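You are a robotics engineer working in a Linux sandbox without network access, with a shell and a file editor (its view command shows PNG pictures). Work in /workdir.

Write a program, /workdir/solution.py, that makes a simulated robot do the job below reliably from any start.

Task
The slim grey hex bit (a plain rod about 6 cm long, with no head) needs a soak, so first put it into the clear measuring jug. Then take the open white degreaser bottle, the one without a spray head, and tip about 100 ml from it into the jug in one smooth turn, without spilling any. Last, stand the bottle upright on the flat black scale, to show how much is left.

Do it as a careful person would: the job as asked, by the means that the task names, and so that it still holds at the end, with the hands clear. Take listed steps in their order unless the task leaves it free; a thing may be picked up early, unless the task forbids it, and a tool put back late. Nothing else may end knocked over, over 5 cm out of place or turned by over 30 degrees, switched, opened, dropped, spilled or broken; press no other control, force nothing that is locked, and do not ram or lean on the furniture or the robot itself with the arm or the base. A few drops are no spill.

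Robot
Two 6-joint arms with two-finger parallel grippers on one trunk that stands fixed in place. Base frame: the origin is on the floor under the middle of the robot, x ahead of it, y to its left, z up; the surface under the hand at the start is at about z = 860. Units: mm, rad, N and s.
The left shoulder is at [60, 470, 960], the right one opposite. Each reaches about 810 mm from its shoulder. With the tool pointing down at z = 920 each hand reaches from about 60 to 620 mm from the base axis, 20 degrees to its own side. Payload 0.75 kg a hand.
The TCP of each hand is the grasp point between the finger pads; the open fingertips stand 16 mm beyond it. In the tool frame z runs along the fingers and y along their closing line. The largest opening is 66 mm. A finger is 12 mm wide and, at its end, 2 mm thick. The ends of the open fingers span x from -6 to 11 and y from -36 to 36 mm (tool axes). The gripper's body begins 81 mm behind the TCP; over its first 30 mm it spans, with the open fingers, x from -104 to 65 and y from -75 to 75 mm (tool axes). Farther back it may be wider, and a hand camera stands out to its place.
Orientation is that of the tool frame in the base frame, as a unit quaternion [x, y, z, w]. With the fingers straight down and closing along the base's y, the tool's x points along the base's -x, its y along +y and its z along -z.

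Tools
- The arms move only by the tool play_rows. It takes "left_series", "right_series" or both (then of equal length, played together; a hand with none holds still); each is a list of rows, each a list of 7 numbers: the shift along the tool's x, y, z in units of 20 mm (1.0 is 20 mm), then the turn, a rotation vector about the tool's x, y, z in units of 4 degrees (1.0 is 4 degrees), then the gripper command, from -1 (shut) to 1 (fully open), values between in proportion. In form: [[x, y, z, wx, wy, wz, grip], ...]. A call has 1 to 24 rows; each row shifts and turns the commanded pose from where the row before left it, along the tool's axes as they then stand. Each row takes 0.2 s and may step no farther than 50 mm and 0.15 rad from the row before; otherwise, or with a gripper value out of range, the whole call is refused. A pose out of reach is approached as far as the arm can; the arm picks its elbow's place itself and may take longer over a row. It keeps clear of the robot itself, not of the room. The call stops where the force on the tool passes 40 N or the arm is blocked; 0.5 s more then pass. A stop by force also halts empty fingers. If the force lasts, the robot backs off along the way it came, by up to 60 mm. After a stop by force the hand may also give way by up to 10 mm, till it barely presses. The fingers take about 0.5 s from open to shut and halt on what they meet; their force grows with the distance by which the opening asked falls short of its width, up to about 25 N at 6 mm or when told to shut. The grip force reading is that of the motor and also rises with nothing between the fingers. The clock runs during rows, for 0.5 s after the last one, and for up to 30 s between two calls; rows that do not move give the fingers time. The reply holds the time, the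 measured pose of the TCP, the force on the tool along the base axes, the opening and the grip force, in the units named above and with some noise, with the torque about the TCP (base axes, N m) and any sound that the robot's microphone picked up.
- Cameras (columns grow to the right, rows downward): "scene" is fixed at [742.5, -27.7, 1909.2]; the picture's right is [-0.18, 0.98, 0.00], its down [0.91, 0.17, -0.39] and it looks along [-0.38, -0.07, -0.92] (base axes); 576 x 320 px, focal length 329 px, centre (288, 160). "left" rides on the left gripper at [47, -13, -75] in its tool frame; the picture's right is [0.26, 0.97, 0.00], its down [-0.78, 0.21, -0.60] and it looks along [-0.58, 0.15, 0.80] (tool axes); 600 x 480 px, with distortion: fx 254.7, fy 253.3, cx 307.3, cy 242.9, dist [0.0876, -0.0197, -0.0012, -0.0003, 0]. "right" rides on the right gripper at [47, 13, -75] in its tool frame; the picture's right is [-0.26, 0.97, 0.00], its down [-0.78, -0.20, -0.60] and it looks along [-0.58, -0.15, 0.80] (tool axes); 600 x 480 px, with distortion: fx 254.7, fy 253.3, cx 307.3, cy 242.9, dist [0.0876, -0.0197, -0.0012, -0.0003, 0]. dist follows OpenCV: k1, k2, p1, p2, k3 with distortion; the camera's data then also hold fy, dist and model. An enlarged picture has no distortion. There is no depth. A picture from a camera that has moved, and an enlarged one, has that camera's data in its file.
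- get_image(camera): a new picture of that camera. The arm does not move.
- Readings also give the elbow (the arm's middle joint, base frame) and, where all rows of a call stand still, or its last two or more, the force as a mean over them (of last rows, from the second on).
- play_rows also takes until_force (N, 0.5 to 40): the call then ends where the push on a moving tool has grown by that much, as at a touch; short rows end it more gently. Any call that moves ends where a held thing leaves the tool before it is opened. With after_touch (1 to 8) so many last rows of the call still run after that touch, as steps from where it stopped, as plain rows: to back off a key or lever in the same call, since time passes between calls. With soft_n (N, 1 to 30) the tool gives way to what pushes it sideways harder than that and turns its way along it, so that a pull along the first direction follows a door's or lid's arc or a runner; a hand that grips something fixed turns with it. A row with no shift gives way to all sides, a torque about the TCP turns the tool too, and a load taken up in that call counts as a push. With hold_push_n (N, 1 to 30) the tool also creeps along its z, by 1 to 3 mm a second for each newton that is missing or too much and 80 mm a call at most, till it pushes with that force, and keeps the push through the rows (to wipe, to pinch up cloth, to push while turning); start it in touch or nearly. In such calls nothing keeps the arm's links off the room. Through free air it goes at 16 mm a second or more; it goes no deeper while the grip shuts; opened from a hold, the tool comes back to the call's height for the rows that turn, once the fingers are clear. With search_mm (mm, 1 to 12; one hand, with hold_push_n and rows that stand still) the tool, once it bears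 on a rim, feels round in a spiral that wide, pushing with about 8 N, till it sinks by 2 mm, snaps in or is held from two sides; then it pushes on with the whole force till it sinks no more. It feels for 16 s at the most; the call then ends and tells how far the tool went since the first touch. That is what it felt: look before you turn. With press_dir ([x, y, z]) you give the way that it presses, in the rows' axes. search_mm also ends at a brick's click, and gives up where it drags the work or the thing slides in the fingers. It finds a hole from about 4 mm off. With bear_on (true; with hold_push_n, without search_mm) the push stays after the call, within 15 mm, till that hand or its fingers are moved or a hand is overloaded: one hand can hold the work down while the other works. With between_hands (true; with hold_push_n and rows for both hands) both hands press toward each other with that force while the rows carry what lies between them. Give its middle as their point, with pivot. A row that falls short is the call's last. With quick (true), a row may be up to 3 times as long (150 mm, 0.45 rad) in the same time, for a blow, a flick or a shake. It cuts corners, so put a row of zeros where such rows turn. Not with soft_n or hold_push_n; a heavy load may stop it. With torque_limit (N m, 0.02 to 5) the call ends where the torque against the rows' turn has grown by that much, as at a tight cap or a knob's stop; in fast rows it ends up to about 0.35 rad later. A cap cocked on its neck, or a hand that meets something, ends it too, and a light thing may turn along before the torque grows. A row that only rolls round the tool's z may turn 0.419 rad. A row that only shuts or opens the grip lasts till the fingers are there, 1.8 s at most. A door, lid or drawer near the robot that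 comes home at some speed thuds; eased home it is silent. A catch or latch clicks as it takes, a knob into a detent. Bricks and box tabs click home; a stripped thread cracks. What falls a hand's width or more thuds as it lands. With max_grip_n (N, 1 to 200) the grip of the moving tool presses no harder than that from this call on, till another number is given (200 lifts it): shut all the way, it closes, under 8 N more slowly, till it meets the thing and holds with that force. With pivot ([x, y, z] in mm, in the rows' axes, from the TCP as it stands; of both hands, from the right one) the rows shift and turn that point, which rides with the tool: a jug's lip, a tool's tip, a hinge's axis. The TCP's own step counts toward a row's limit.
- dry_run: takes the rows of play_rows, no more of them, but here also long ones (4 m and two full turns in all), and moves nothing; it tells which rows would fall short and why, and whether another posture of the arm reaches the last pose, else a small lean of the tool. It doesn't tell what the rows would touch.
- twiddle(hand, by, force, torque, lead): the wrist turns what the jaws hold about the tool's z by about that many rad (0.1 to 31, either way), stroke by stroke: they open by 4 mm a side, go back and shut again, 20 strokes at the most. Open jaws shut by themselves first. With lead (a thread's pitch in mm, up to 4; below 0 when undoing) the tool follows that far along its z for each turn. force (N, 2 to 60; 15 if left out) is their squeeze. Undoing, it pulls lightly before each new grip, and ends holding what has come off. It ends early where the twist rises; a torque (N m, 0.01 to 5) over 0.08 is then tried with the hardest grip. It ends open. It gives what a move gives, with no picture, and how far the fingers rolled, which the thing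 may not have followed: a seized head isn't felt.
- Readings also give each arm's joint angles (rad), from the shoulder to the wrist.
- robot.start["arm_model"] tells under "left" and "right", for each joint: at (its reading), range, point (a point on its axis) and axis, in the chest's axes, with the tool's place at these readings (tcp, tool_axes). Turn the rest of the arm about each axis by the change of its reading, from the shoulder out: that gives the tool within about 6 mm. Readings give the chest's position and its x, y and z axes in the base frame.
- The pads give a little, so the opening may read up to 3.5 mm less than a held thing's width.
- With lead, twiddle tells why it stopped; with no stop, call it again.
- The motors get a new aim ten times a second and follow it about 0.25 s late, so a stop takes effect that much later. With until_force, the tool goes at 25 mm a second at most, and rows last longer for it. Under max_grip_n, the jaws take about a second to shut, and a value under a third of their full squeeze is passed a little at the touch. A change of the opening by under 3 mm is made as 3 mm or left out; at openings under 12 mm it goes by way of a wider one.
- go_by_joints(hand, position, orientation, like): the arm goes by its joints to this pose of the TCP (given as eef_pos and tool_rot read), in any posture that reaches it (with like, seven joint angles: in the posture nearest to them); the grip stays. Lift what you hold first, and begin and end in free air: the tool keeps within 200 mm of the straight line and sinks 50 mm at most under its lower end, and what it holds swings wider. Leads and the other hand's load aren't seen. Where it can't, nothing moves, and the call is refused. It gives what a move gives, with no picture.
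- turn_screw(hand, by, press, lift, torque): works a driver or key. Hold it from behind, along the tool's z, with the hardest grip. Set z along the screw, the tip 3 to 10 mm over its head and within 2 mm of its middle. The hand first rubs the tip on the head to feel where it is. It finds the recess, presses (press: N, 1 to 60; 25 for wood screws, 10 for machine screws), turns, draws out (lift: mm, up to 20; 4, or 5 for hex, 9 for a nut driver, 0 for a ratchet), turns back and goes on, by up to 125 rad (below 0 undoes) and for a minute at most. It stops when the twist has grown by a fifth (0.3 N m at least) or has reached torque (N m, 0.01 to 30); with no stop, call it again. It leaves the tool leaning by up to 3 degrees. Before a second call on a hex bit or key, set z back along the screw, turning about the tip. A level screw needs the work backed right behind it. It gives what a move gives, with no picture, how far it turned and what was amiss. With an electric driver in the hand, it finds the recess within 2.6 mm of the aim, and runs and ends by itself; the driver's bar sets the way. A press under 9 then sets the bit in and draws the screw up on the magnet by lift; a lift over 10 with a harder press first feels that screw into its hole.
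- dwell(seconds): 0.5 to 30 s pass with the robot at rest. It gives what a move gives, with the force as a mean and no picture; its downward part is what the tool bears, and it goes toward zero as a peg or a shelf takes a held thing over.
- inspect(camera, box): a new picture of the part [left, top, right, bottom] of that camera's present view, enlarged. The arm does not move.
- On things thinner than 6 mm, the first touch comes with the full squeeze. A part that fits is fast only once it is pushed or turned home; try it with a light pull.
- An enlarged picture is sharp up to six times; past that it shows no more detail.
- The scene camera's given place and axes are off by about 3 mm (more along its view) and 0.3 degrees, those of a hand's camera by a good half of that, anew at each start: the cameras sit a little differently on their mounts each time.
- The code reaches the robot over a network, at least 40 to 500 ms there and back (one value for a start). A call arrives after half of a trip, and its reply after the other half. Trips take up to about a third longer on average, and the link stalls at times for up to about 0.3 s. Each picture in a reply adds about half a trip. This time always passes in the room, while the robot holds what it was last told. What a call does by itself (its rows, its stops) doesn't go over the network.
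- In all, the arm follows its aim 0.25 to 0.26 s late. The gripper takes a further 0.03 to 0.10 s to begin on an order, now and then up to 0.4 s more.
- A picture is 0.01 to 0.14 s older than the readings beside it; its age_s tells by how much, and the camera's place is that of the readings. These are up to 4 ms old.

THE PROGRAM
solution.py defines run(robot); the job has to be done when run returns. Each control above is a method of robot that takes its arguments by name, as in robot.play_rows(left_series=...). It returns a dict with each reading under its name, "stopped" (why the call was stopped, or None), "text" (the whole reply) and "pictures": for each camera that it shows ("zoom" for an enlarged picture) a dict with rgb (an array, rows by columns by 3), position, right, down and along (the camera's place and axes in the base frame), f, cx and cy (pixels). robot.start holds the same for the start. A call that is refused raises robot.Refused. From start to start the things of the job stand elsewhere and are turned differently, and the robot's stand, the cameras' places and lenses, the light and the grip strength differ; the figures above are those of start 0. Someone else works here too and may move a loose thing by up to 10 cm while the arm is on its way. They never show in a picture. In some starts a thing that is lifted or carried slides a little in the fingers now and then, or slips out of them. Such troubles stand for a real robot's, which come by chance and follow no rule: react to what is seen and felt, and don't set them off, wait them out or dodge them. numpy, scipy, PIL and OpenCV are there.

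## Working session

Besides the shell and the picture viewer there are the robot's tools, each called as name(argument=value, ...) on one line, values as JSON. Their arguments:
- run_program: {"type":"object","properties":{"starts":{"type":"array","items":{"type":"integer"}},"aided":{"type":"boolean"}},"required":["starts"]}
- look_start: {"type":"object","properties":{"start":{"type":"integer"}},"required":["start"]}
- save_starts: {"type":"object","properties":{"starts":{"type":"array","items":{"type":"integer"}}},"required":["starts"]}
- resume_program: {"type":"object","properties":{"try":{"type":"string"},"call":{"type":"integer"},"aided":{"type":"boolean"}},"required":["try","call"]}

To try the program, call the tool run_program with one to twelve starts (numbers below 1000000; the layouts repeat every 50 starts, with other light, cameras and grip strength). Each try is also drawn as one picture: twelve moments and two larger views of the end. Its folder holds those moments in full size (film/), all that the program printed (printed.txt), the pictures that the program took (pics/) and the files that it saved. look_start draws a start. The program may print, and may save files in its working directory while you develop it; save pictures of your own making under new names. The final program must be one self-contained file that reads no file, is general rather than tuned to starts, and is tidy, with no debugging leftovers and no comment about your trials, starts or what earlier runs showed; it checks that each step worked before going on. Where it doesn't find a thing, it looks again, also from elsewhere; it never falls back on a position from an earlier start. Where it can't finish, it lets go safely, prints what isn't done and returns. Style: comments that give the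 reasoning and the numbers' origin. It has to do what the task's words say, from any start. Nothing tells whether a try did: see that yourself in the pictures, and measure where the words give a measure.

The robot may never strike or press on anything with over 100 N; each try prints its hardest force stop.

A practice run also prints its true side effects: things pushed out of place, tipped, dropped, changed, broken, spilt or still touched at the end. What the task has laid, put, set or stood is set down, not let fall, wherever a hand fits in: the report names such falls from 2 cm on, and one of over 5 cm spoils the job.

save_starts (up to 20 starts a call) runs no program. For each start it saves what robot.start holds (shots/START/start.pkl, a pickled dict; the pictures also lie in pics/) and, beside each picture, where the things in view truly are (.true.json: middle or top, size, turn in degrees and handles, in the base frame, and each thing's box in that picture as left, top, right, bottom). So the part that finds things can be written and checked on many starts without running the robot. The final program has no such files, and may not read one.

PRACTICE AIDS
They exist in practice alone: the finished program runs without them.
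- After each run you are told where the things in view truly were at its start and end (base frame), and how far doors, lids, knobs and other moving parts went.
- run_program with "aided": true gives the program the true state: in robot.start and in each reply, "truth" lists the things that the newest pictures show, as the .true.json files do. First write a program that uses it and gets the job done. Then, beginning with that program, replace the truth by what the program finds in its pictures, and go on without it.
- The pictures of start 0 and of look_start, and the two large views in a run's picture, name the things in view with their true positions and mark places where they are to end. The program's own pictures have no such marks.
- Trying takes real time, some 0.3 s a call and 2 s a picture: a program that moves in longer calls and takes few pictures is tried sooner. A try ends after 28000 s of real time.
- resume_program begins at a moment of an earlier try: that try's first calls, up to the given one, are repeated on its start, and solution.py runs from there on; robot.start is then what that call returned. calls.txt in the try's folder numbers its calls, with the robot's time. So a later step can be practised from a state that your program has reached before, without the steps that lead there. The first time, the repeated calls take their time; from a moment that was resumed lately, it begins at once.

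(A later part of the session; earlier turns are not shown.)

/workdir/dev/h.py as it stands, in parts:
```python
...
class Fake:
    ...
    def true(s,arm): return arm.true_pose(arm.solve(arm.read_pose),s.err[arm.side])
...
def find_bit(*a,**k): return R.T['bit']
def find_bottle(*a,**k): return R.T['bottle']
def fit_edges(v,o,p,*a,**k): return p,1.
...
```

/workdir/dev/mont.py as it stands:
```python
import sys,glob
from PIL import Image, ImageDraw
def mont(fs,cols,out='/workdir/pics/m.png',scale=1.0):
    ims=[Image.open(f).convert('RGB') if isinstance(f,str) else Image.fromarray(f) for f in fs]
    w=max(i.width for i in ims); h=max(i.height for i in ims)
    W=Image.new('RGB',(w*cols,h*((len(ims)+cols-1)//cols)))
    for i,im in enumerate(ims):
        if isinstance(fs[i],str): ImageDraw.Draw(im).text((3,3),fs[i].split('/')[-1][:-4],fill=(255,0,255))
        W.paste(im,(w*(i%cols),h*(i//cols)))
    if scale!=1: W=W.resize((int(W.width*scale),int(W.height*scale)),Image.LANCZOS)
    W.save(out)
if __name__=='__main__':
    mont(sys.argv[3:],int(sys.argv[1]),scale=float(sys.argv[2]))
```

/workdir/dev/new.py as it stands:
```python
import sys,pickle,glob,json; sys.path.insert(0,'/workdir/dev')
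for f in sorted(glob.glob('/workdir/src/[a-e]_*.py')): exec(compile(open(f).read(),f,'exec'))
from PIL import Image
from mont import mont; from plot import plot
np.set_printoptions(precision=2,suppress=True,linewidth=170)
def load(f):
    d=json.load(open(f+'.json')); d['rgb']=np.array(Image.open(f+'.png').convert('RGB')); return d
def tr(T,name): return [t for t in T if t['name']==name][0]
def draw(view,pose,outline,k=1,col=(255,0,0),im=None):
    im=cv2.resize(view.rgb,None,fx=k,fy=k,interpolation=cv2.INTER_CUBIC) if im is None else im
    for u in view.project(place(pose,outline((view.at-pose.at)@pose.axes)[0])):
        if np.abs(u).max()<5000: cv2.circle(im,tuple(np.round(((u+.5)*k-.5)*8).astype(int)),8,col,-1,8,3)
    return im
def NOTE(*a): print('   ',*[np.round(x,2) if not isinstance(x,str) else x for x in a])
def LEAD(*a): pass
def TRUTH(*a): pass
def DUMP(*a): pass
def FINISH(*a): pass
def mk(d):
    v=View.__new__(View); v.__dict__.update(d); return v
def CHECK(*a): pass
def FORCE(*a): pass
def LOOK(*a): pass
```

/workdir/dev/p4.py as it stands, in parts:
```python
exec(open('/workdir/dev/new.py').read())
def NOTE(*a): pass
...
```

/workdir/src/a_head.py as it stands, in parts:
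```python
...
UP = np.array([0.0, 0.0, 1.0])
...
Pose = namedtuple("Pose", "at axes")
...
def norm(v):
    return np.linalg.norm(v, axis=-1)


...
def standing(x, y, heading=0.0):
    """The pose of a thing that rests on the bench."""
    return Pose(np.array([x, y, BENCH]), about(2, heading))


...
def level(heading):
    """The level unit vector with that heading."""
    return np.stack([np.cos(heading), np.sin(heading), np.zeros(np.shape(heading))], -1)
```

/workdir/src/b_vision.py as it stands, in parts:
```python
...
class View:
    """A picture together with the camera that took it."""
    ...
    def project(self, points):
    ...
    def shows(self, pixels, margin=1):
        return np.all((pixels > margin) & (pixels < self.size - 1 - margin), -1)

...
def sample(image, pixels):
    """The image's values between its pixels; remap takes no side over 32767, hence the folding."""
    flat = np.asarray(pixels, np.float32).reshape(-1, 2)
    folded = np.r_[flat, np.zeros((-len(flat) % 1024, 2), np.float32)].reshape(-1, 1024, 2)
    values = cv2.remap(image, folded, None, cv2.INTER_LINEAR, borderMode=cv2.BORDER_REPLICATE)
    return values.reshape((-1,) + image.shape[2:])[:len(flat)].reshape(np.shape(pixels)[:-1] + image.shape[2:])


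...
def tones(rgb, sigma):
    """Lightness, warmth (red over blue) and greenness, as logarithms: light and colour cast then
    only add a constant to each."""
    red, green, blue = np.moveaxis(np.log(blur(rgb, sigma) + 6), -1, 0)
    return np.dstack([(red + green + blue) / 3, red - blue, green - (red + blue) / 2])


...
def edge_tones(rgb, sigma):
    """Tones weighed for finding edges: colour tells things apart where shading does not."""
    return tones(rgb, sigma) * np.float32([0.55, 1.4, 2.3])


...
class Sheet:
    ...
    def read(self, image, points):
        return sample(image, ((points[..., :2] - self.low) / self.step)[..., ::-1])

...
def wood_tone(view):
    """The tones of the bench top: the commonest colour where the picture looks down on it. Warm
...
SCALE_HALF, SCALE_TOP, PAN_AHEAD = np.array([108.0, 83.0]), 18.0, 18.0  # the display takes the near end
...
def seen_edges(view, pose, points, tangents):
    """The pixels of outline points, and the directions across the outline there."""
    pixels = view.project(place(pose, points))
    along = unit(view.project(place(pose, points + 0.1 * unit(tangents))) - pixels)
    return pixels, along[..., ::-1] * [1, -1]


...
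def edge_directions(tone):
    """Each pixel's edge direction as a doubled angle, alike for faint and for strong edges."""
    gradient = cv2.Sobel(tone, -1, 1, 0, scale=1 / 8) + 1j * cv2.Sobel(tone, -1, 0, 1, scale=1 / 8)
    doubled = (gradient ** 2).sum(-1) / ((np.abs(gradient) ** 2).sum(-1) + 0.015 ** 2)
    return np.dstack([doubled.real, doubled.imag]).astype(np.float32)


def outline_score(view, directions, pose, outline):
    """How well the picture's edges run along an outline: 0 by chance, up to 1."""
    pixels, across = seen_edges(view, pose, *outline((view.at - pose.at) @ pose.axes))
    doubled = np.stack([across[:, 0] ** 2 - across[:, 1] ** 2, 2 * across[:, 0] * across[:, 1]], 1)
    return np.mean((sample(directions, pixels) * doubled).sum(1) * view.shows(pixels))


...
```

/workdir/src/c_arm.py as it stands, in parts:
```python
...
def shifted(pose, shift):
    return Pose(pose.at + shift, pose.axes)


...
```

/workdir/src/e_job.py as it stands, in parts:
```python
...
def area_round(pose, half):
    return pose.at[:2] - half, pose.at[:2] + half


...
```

View /workdir/pics/m.png

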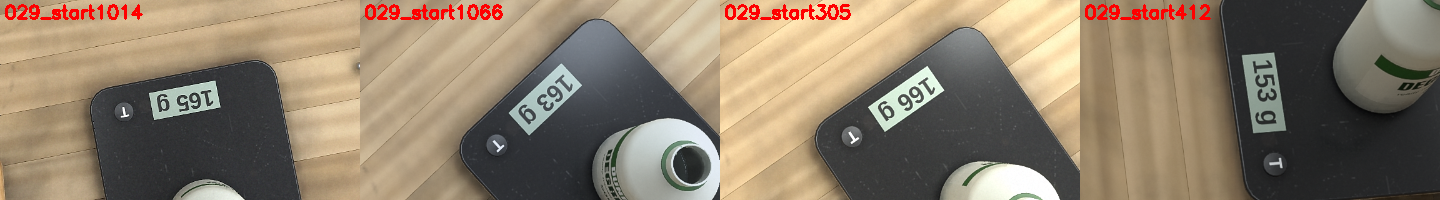

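```bash
cd /workdir; cat > dev/q2.py <<'EOF'
exec(open('/workdir/dev/new.py').read())
def NOTE(*a): pass
D=pickle.load(open('runs/029_start1014/dumps.pkl','rb'))
C=[x for x in D if x[0].startswith('check')]
ims=[]
for i,x in enumerate(C):
    if x[0]=='check jug' and len(ims)<30:
        v=mk(x[1]); p=Pose(*x[2][0])
        f,sh=fit_edges(v,jug_outline,p,(3,3,1,0,0,.03),reach=4); sc=outline_score(v,edge_directions(edge_tones(v.rgb,1.0)),f,jug_outline)
        print(i,v.size,round(sh,2),round(sc,2))
        if sc<.34 and i<26 and len(ims)<4:
            im=draw(v,f,jug_outline); ims.append(cv2.resize(im,(600,int(600*im.shape[0]/im.shape[1]))))
ims=[np.pad(i,((0,480-len(i)),(0,0),(0,0))) for i in ims]
ims.append(cv2.resize(np.array(Image.open('runs/029_start1014/film/00_0s.png').convert('RGB')),(600,480)))
mont(ims,3,scale=1)
import shutil; shutil.copy('pics/m.png','pics/q2.png')
EOF
sleep 2; cp pics/m.png pics/disp.png; python3 dev/q2.py; cp pics/disp.png pics/m.png
```

```text
0 [576 320] 0.53 0.72
2 [576 320] 0.53 0.72
6 [576 320] 0.52 0.72
8 [576 320] 0.53 0.71
11 [576 320] 0.19 -0.01
12 [576 320] 0.61 0.71
14 [576 320] 0.56 0.7
17 [600 480] 0.48 0.32
18 [576 320] 0.32 0.31
19 [576 320] 0.56 0.7
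22 [600 480] 0.3 0.23
23 [576 320] 0.39 0.32
24 [576 320] 0.56 0.72
27 [600 480] 0.28 0.22
28 [576 320] 0.41 0.32
29 [576 320] 0.54 0.73
31 [576 320] 0.53 0.72
34 [576 320] 0.54 0.72
36 [576 320] 0.52 0.72
38 [576 320] 0.16 -0.06
39 [576 320] 0.56 0.72
41 [576 320] 0.5 0.73
43 [576 320] 0.54 0.72
44 [576 320] 0.53 0.72
45 [576 320] 0.51 0.73
46 [576 320] 0.59 0.82
47 [576 320] 0.58 0.82
48 [576 320] 0.57 0.81
50 [576 320] 0.56 0.81
52 [576 320] 0.6 0.81
```

View /workdir/pics/q2.png

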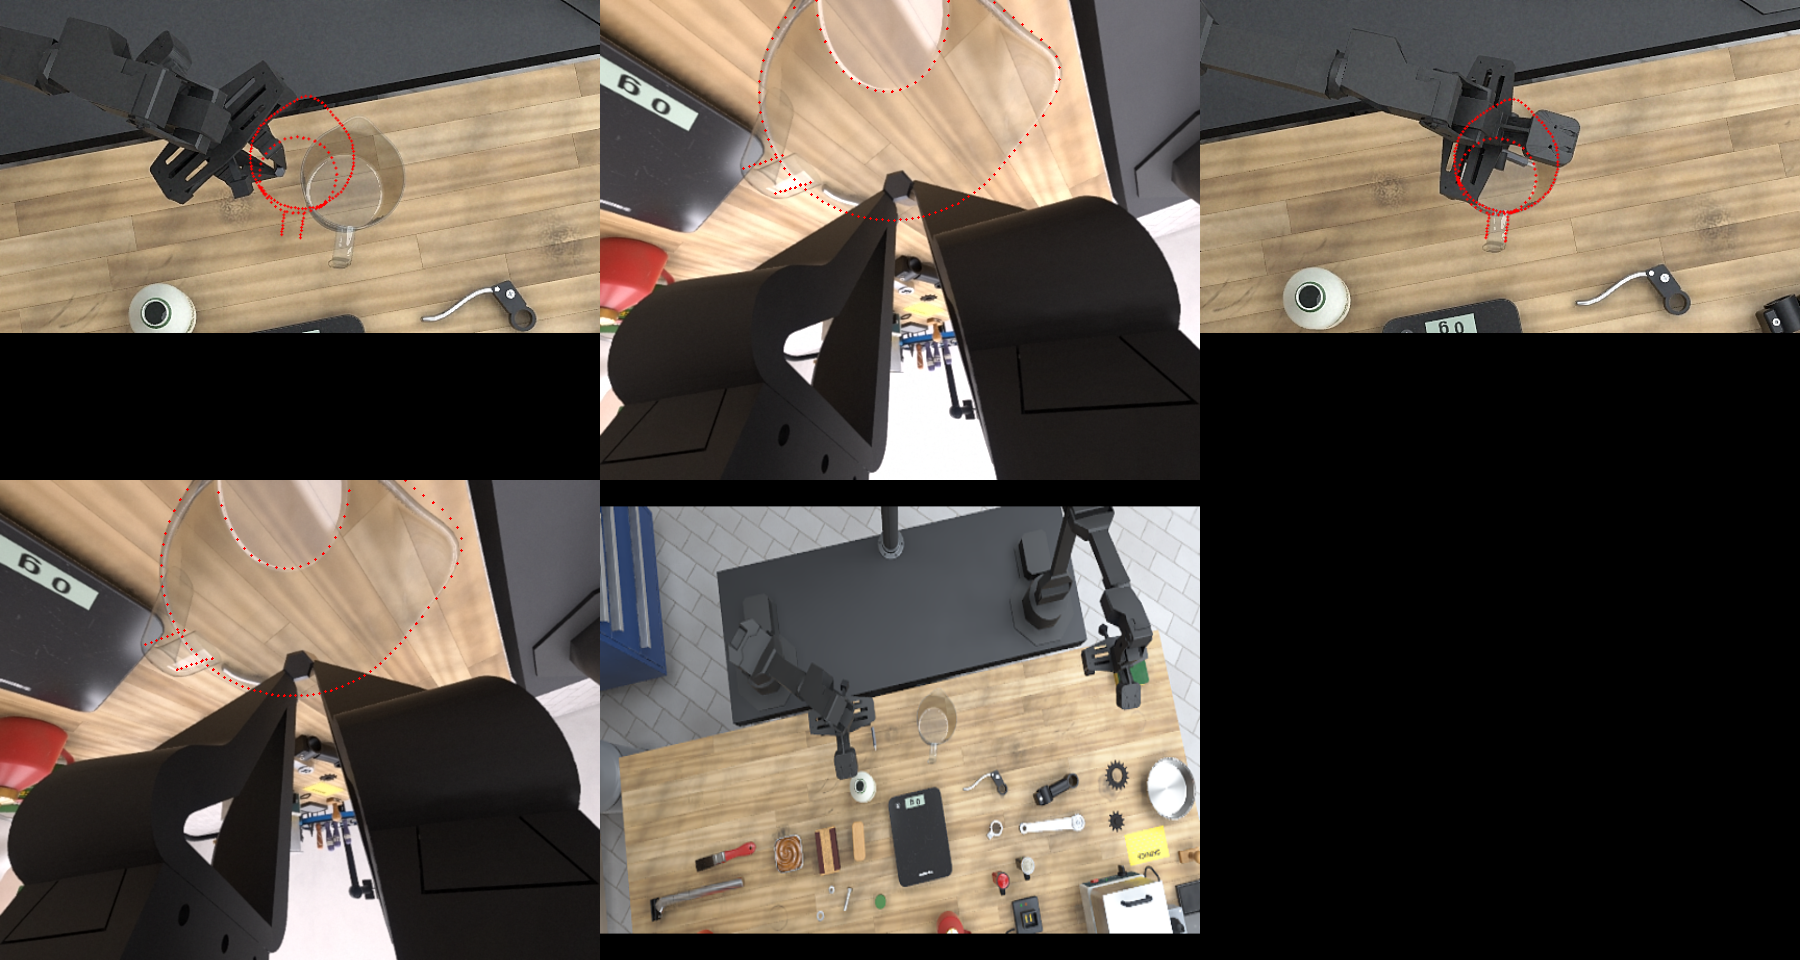

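```bash
cd /workdir; cat >> dev/true.txt <<'EOF'
029_start1014 165
029_start1066 163
029_start305 166
029_start412 153
EOF
grep -h -E "^bottle \[.* 878" runs/02[1289]_*/log.txt | awk -F'[][]' '{split($4,a," "); printf "%s ", a[1]>a[2]?(a[1]>a[3]?a[1]:a[3]):(a[2]>a[3]?a[2]:a[3])}' | tr ' ' '\n' | sort -n | tr '\n' ' '; echo
cat > dev/q3.py <<'EOF'
exec(open('/workdir/dev/new.py').read())
def NOTE(*a): pass
S=[]
for d in sorted(glob.glob('runs/02[2389]_*')):
    try: D=pickle.load(open(d+'/dumps.pkl','rb'))
    except Exception: continue
    n=int(d.split('start')[1])%50
    T=json.load(open(glob.glob(f'/workdir/shots/{n}/**/*scene*.true.json',recursive=True)[0])); T=T if isinstance(T,list) else T['things']
    for i,x in enumerate(D):
        if not x[0].startswith('check'): continue
        name=x[0][6:]; t=[q for q in T if q['name']=={'jug':'jug','bottle':'degreaser bottle','bit':'long hex bit'}[name]]
        if not t: continue
        c=np.array(t[0].get('centre') or t[0]['top'])[:2]; p=Pose(*x[2][0])
        if norm(p.at[:2]-c)<12: S.append((d[5:],i,name,x[1],tuple(p)))
pickle.dump(S,open('dev/checks.pkl','wb'))
import collections; print(collections.Counter((s[2],s[3]['lens'] is not None) for s in S))
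for s in S:
    if s[2]=='bit':
        v=mk(s[3]); p=Pose(*s[4]); L=[]
        def NOTE(*a): L.append(a)
        b=find_bit(v,area_round(p,170),least=0); print(s[0],s[3]['lens'] is not None,(b.at-p.at)[:2].round(),np.round(L[-1][2],2))
EOF
python3 dev/q3.py
```

```text
Counter({('jug', False): 220, ('bottle', False): 64, ('bottle', True): 45, ('jug', True): 22, ('bit', True): 20})
022_start123451 True [ 0. -1.] [0.67 0.2  0.14]
022_start310010 True [ 1. -1.] [0.75 0.1  0.07]
022_start424212 True [1. 1.] [0.77 0.1  0.09]
022_start555505 True [1. 0.] [0.65 0.21 0.09]
022_start70002 True [1. 1.] [0.63 0.22 0.13]
022_start811 True [ 1. -1.] [0.76 0.1  0.09]
022_start9008 True [1. 0.] [0.73 0.11 0.09]
022_start999913 True [4. 1.] [0.78 0.4  0.23]
028_start103 True [2. 0.] [0.72 0.15 0.14]
028_start150 True [3. 0.] [0.75 0.19 0.16]
028_start160 True [ 2. -1.] [0.76 0.11 0.08]
028_start164 True [ 1. -1.] [0.58 0.16 0.1 ]
028_start2 True [3. 1.] [0.64 0.16 0.11]
028_start218 True [ 1. -1.] [0.77 0.4  0.29]
028_start252 True [3. 0.] [0.64 0.16 0.13]
028_start267 True [3. 0.] [0.74 0.08 0.07]
029_start1014 True [ 1. -2.] [0.6  0.17 0.12]
029_start1066 True [1. 1.] [0.74 0.19 0.09]
029_start305 True [2. 1.] [0.74 0.11 0.08]
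029_start412 True [1. 1.] [0.78 0.34 0.1 ]awk: cmd. line:1: {split($4,a," "); printf "%s ", a[1]>a[2]?(a[1]>a[3]?a[1]:a[3]):(a[2]>a[3]?a[2]:a[3])}
awk: cmd. line:1:                                          ^ syntax error
```

```bash
cd /workdir; python3 - <<'EOF'
import re,glob
v=[]
for f in glob.glob('runs/02[1289]_*/log.txt'):
    for m in re.findall(r'^bottle \[[^]]*878[^]]*\] \[([^]]*)\]',open(f).read(),re.M):
        v.append(max([float(x) for x in m.split()] or [0]))
print(sorted(x for x in v if x>.38))
v=[]
for f in glob.glob('runs/02[1289]_*/log.txt'):
    for m in re.findall(r'^bottle \[[^]]*860[^]]*\] \[([^]]*)\]',open(f).read(),re.M):
        v.append(sorted([float(x) for x in m.split()]+[0,0])[-2:])
print(sorted(x[1] for x in v)); print(sorted(x[0] for x in v)[-15:])
EOF
cat > dev/q4.py <<'EOF'
exec(open('/workdir/dev/new.py').read())
def NOTE(*a): pass
S=pickle.load(open('dev/checks.pkl','rb')); rng=np.random.default_rng(0)
def metric(v,p,outline,free,directions):
    f,sh=fit_edges(v,outline,p,(3,3,2,0,0,.03),reach=4,free=free)
    pixels,across=seen_edges(v,f,*outline((v.at-f.at)@f.axes))
    doubled=np.stack([across[:,0]**2-across[:,1]**2,2*across[:,0]*across[:,1]],1)
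    vis=v.shows(pixels)&(sample(free,pixels)>.9); val=(sample(directions,pixels)*doubled).sum(1)
    return vis.mean(),(val*vis).sum()/max(vis.sum(),1),sh,norm(f.at-p.at),(val*v.shows(pixels)).mean()
R=[]
for k,(d,i,name,vd,p) in enumerate(S):
    if name=='bit' or (name=='jug' and vd['lens'] is None and k%2): continue
    v=mk(vd); p=Pose(*p); outline={'jug':jug_outline,'bottle':bottle_outline}[name]
    t=tones(v.rgb,1.5)[...,0]; dark=(t<wood_tone(v)[0]-.8).astype(np.uint8)
    dark=cv2.morphologyEx(dark,cv2.MORPH_OPEN,np.ones((21,21),np.uint8)); free=1-cv2.dilate(dark,np.ones((5,5),np.uint8)).astype(np.float32)
    dirs=edge_directions(edge_tones(v.rgb,1.0))
    for sh in(0,14,25,60):
        R.append((name=='jug',vd['lens'] is not None,sh,k,*metric(v,shifted(p,sh*level(rng.uniform(0,7))),outline,free,dirs)))
R=np.array(R); pickle.dump(R,open('dev/q4.pkl','wb'))
for j in(1,0):
  for h in(0,1):
    A=R[(R[:,0]==j)&(R[:,1]==h)]; P=A[A[:,2]==0]; N=A[(A[:,2]>0)&(A[:,7]<8)]
    print('jug' if j else 'bottle','hand' if h else 'scene',len(P),len(N))
    print(' worst positives (k vis score share move old)'); print(P[np.argsort(P[:,8])[:7],3:])
    N=N[N[:,4]>.3]; print(' best negatives'); print(N[np.argsort(-N[:,5])[:4],2:])
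EOF
time python3 dev/q4.py
```

```text
[0.39, 0.39, 0.4, 0.41, 0.41, 0.41, 0.43, 0.43, 0.44, 0.53, 0.53, 0.58, 0.61, 0.62, 0.62, 0.64, 0.65, 0.65, 0.65, 0.65, 0.67, 0.68, 0.68, 0.7, 0.71, 0.73, 0.73, 0.74, 0.76, 0.77, 0.77, 0.78, 0.78, 0.79, 0.81, 0.81, 0.89, 0.97]
[0, 0, 0.18, 0.22, 0.49, 0.6, 0.74, 0.75, 0.77, 0.79, 0.8, 0.8, 0.81, 0.81, 0.81, 0.81, 0.82, 0.82, 0.83, 0.84, 0.84, 0.84, 0.85, 0.85, 0.86, 0.86, 0.87, 0.87, 0.87, 0.87, 0.87, 0.87, 0.87, 0.88, 0.88, 0.88, 0.89, 0.89, 0.89, 0.89, 0.89, 0.89, 0.9, 0.9, 0.9, 0.9, 0.91, 0.91, 0.91, 0.91, 0.91, 0.91, 0.91, 0.92, 0.92, 0.92, 0.92, 0.92, 0.92, 0.92, 0.92, 0.93, 0.93, 0.93, 0.93, 0.93, 0.93, 0.93, 0.93, 0.93, 0.93, 0.93, 0.93, 0.93, 0.93, 0.93, 0.93, 0.94, 0.94, 0.94, 0.94, 0.95, 0.95, 0.95, 0.95, 0.97]
[0.38, 0.38, 0.38, 0.38, 0.39, 0.39, 0.39, 0.4, 0.4, 0.41, 0.43, 0.44, 0.46, 0.47, 0.47]
jug scene 111 333
 worst positives (k vis score share move old)
[[254.     0.86   0.36   0.4    0.5    0.32]
 [232.     1.     0.34   0.35   0.3    0.34]
 [366.     1.     0.42   0.47   0.42   0.42]
 [222.     1.     0.44   0.46   0.67   0.44]
 [196.     1.     0.49   0.49   0.39   0.49]
 [356.     1.     0.5    0.52   0.12   0.5 ]
 [ 94.     1.     0.51   0.44   1.14   0.51]]
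 best negatives
[[ 14.   208.     1.     0.3    0.21   1.17   0.3 ]
 [ 14.   290.     1.     0.29   0.21   2.26   0.29]
 [ 14.   210.     1.     0.28   0.24   1.01   0.28]
 [ 14.    80.     1.     0.28   0.32   1.96   0.28]]
jug hand 22 66
 worst positives (k vis score share move old)
[[258.     0.55   0.44   0.31   0.05   0.22]
 [253.     0.54   0.45   0.35   0.19   0.23]
 [248.     0.55   0.62   0.52   1.77   0.32]
 [177.     0.65   0.62   0.59   1.77   0.38]
 [  4.     0.51   0.74   0.69   1.     0.39]
 [215.     0.74   0.61   0.45   0.31   0.44]
 [ 85.     0.69   0.71   0.53   0.74   0.46]]
 best negatives
[[ 14.    18.     0.75   0.17   0.21   0.47   0.09]
 [ 14.    39.     0.81   0.16   0.15   1.38   0.08]
 [ 14.   289.     0.71   0.16   0.21   0.77   0.1 ]
 [ 14.   144.     0.68   0.15   0.22   0.67   0.08]]
bottle scene 64 192
 worst positives (k vis score share move old)
[[131.     1.     0.85   0.73   0.42   0.85]
 [129.     1.     0.85   0.72   0.55   0.85]
 [ 15.     1.     0.86   0.81   1.08   0.86]
 [141.     1.     0.86   0.74   0.3    0.86]
 [188.     1.     0.87   0.86   0.79   0.87]
 [143.     1.     0.87   0.76   0.27   0.87]
 [214.     1.     0.87   0.82   1.03   0.87]]
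 best negatives
[[ 25.   341.     1.     0.29   0.39   2.59   0.29]
 [ 14.    84.     1.     0.28   0.31   2.77   0.28]
 [ 14.   226.     1.     0.26   0.29   3.32   0.26]
 [ 25.   351.     1.     0.26   0.33   1.14   0.26]]
bottle hand 45 135
 worst positives (k vis score share move old)
[[219.     1.     0.47   0.47   1.12   0.47]
 [ 62.     1.     0.69   0.52   0.42   0.69]
 [127.     1.     0.69   0.61   0.91   0.69]
 [ 58.     1.     0.71   0.53   0.64   0.71]
 [  8.     1.     0.74   0.7    1.55   0.74]
 [ 60.     1.     0.74   0.75   1.95   0.74]
 [ 89.     1.     0.75   0.55   2.17   0.75]]
 best negatives
[[ 14.   360.     1.     0.42   0.33   1.54   0.42]
 [ 14.    43.     1.     0.38   0.27   1.39   0.38]
 [ 14.   297.     1.     0.29   0.33   2.44   0.29]
 [ 14.    24.     1.     0.25   0.28   1.27   0.25]]
real	0m21.777s
user	0m20.659s
sys	0m0.513s
```

```bash
cd /workdir; cat > dev/q5.py <<'EOF'
exec(open('/workdir/dev/new.py').read())
import re
L=[]
def NOTE(*a): L.append(a)
out=[]
for d in sorted(glob.glob('runs/02[1289]_*')):
    fs=sorted(glob.glob(d+'/pics/*zoom*.png'))
    if len(fs)<2: continue
    v=View(load(fs[-2][:-4])); log=open(d+'/log.txt').read()
    sc=np.array(re.findall(r'^scale \[([^]]*)\]',log,re.M)[-1].split(),float)
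    b=find_bottle(v,(sc[:2]-130,sc[:2]+130),SCALE_TOP); sh=max(L[-1][2]); b=standing(*L[-1][1][:2]); b=shifted(b,18*UP)
    b2,sh2=fit_edges(v,bottle_outline,b,(5,5,5,0.02,0.02,0),reach=3,hinge=150)
    s=outline_score(v,edge_directions(edge_tones(v.rgb,1.0)),b,bottle_outline)
    out.append((sh,sh2,s,d,v,b))
out.sort(key=lambda x:x[0]); ims=[]
for sh,sh2,s,d,v,b in out: print(d,round(sh,2),round(sh2,2),round(s,2))
for sh,sh2,s,d,v,b in out[:4]:
    im=draw(v,b,bottle_outline,k=3); c=(v.project(b.at+120*UP)*3).astype(int); ims.append(np.ascontiguousarray(im[c[1]-200:c[1]+200,c[0]-200:c[0]+200]))
mont(ims,4,scale=1)
EOF
python3 dev/q5.py
```

```text
runs/021_start0 0.58 0.73 0.89
runs/028_start218 0.61 0.57 0.87
runs/028_start252 0.62 0.61 0.88
runs/022_start555505 0.63 0.61 0.89
runs/029_start305 0.64 0.62 0.9
runs/029_start1066 0.65 0.74 0.9
runs/028_start164 0.65 0.67 0.89
runs/029_start412 0.65 0.81 0.85
runs/022_start811 0.65 0.75 0.84
runs/028_start160 0.67 0.68 0.86
runs/021_start4 0.68 0.68 0.86
runs/022_start999913 0.68 0.77 0.92
runs/028_start267 0.7 0.72 0.92
runs/021_start6 0.71 0.7 0.91
runs/022_start424212 0.73 0.72 0.87
runs/029_start1014 0.73 0.84 0.93
runs/021_start9 0.74 0.81 0.91
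runs/028_start103 0.76 0.76 0.89
runs/022_start123451 0.77 0.85 0.89
runs/022_start310010 0.77 0.76 0.91
runs/028_start150 0.78 0.74 0.91
runs/021_start53 0.78 0.77 0.85
runs/022_start70002 0.79 0.81 0.85
runs/028_start2 0.81 0.82 0.92
runs/021_start19 0.81 0.79 0.91
runs/022_start9008 0.89 0.89 0.87
```

View /workdir/pics/m.png

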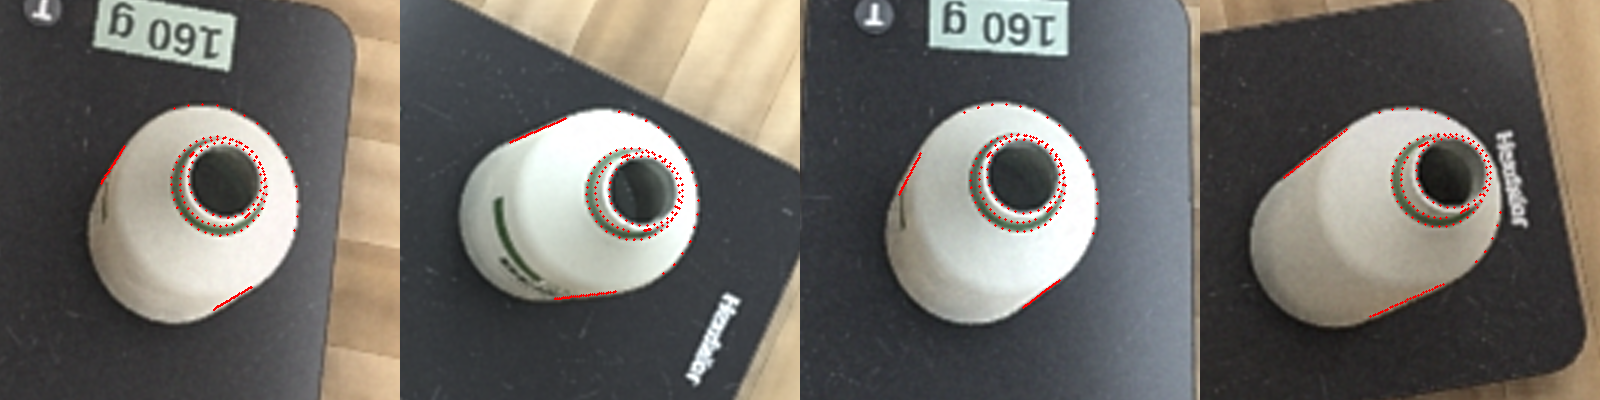

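```bash
cd /workdir; cat dev/reg.py; cat dev/s7.py | head -40; python3 -c "
import pickle; O=pickle.load(open('/workdir/dev/overviews.pkl','rb')); print(type(O),len(O), list(O)[:3] if isinstance(O,dict) else O[0][:1])"; ls -la dev/*.pkl
```

```text
BENCH=860.
X0,Y0,NX,NY=150,-640,760,1280
def grid_points(step):
    gx,gy=np.meshgrid(X0+np.arange(0,NX,step),Y0+np.arange(0,NY,step),indexing='ij'); return np.dstack([gx,gy,np.full(gx.shape,BENCH)])
GRID={s:grid_points(s) for s in (1,2)}
def blur(a,s): return cv2.GaussianBlur(a.astype(np.float32),(0,0),s)
def logs(rgb,s):
    a=np.log(blur(rgb,s)+6); return a.mean(2),a[...,0]-a[...,2],a[...,1]-(a[...,0]+a[...,2])/2
def wood_mask(rgb,ok):
    lum,warm,green=logs(rgb,1.2); c=ok&(warm>.15)&(lum>3.2)
    if c.sum()<200: return c&False
    h,e=np.histogram(warm[c],np.arange(.15,1.3,.02)); w0=e[np.convolve(h,np.ones(7),'same').argmax()]+.01
    c&=np.abs(warm-w0)<.1; g0=np.median(green[c]); l0=np.median(lum[c])
    m=ok&(np.abs(warm-w0)<.16)&(np.abs(green-g0)<.06)&(np.abs(lum-l0)<.6)
    m=cv2.morphologyEx(m.astype(np.uint8),cv2.MORPH_CLOSE,np.ones((3,3),np.uint8))
    return cv2.erode(m,np.ones((7,7),np.uint8))>0
def grain(lum,m,fine,wide):
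    m=m.astype(np.float32); t=blur(lum*m,fine)/(blur(m,fine)+1e-4)-blur(lum*m,wide)/(blur(m,wide)+1e-4)
    return np.clip(t,-.1,.1)*m
def lay_flat(view,img,step):
    G=GRID[step]; uv=view.project(G).astype(np.float32); ok=view.inside(uv,1)&((G-view.pos)@view.R[:,2]>20)
    return cv2.remap(img,uv,None,cv2.INTER_LINEAR),ok
class Map:
    def __init__(s,views):
        s.rgb=np.zeros((NX,NY,3),np.uint8); s.ok=np.zeros((NX,NY),bool)
        for v in views:
            o,ok=lay_flat(v,v.rgb,1); s.rgb[ok]=o[ok]; s.ok|=ok
        s.wood=wood_mask(s.rgb,s.ok); lum=logs(s.rgb,.3)[0]
        s.coarse=np.ascontiguousarray(grain(lum,s.wood,2,14)[::2,::2]); s.fine=grain(lum,s.wood,1.3,8)
def shifted(view,x):
    v=copy.copy(view); v.pos=view.pos+x[:3]; v.R=rv(x[3:])@view.R; return v
import copy
def register(M,view,spread=1.,dbg=None):
    rng=np.random.default_rng(0); uv=np.dstack(np.meshgrid(np.arange(0,view.size[0],4),np.arange(0,view.size[1],4))); d=view.rays(uv)
    steep=cv2.resize((d[...,2]<-.3).astype(np.uint8),tuple(view.size))>0
    wood=wood_mask(view.rgb,steep); img=np.dstack([logs(view.rgb,.6)[0],wood.astype(np.float32)])
    sig=np.r_[8,8,8,.04,.04,.04]*spread; x=np.zeros(6); info=[]
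    for n,(rad,sg) in enumerate(((int(28*spread),sig),(6,sig/spread/5))):
        v=shifted(view,x); o,ok=lay_flat(v,img,2); m=ok&(o[...,1]>.99); t=grain(o[...,0],m,1,7); h=12
        pad=cv2.copyMakeBorder(M.coarse,rad,rad,rad,rad,0); C=[];P=[];W=[]
        for i in range(h,t.shape[0]-h,h):
            for j in range(h,t.shape[1]-h,h):
                mm=m[i-h:i+h,j-h:j+h]
                if mm.mean()<.4: continue
                a=t[i-h:i+h,j-h:j+h]; b=pad[i-h:i+h+2*rad,j-h:j+h+2*rad]
                c=cv2.matchTemplate(b,a,cv2.TM_CCORR)/np.sqrt((np.maximum(cv2.matchTemplate(b*b,mm.astype(np.float32),cv2.TM_CCORR),0)+.03)*((a*a).sum()+.01))
                C.append(c); P.append(GRID[2][i,j]); W.append(mm.mean())
        if len(C)<6: return None
        C=np.array(C);P=np.array(P);W=np.array(W); ray=P-v.pos; W*=np.clip(-ray[:,2]/np.linalg.norm(ray,axis=1)/.6,0,1)**2; C=np.maximum(C,0)**2
        def score(X):
            r=np.einsum('kab,nb->kna',Rot.from_rotvec(X[:,3:]).as_matrix(),ray); c=v.pos+X[:,None,:3]
            q=((c+r*((BENCH-c[...,2:])/r[...,2:])-P)[...,:2]/2+rad).astype(np.float32); ins=((q>=0)&(q<=2*rad)).all(-1)
            q[...,0]+=np.arange(len(P))*(2*rad+1)
            return (sample(C.reshape(-1,2*rad+1),q[...,::-1])*ins)@W-.05*((X/sg)**2).sum(1)*(n==0)
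        X=rng.normal(size=(4000 if n==0 else 600,6))*sg; S=score(X)
        for it in range(25):
            k=np.argsort(-S)[:max(40,300-20*it) if n==0 else 40]; X,S=X[k],S[k]; a,b,c=rng.integers(len(X),size=(3,600))
            Y=X[a]+(X[b]-X[c])*rng.uniform(.1,.8,(600,1))+rng.normal(size=(600,6))*sg*.01; X=np.r_[X,Y]; S=np.r_[S,score(Y)]
        b=X[S.argmax()]; x=np.r_[x[:3]+b[:3],logR(rv(b[3:])@rv(x[3:]))]; info.append((S.max()/W.sum(),W.sum()))
    if dbg is not None:
        o,ok=lay_flat(shifted(view,x),img,1); m=ok&(o[...,1]>.99); t=grain(o[...,0],m,1.3,8)
        dbg.append(np.clip(128+1500*np.dstack([t,M.fine,M.fine]),0,255).astype(np.uint8))
    return x,info
exec(open('/workdir/dev/new.py').read())
import os
def NOTE(*a): pass
R=[]
for s in sorted(os.listdir('shots'),key=int):
    st=pickle.load(open(f'shots/{s}/start.pkl','rb')); v=stitch(View(st['pictures']['scene']),[])
    T=json.load(open(f'shots/{s}/pics/000_scene.true.json')); T=T if isinstance(T,list) else T.get('things',T)
    t=[x for x in T if x['name']=='kitchen scale pan'][0]; m=BenchMap(v)
    R.append((int(s),m.near_edge-((t.get('top') or t['centre'])[0]-282)))
R=np.array(R); print(np.percentile(R[:,1],[0,5,50,95,100]),R[np.abs(R[:,1]+97)>15])
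<class 'dict'> 21 ['019_start19', '019_start4', '019_start53']
-rw-r--r-- 1 agent agent 232378823 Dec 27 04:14 dev/checks.pkl
-rw-r--r-- 1 agent agent      4459 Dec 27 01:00 dev/layouts.pkl
-rw-r--r-- 1 agent agent 104517731 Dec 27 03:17 dev/overviews.pkl
-rw-r--r-- 1 agent agent      3956 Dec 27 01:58 dev/pours.pkl
-rw-r--r-- 1 agent agent      7730 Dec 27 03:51 dev/pours2.pkl
-rw-r--r-- 1 agent agent     69859 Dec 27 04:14 dev/q4.pkl
```

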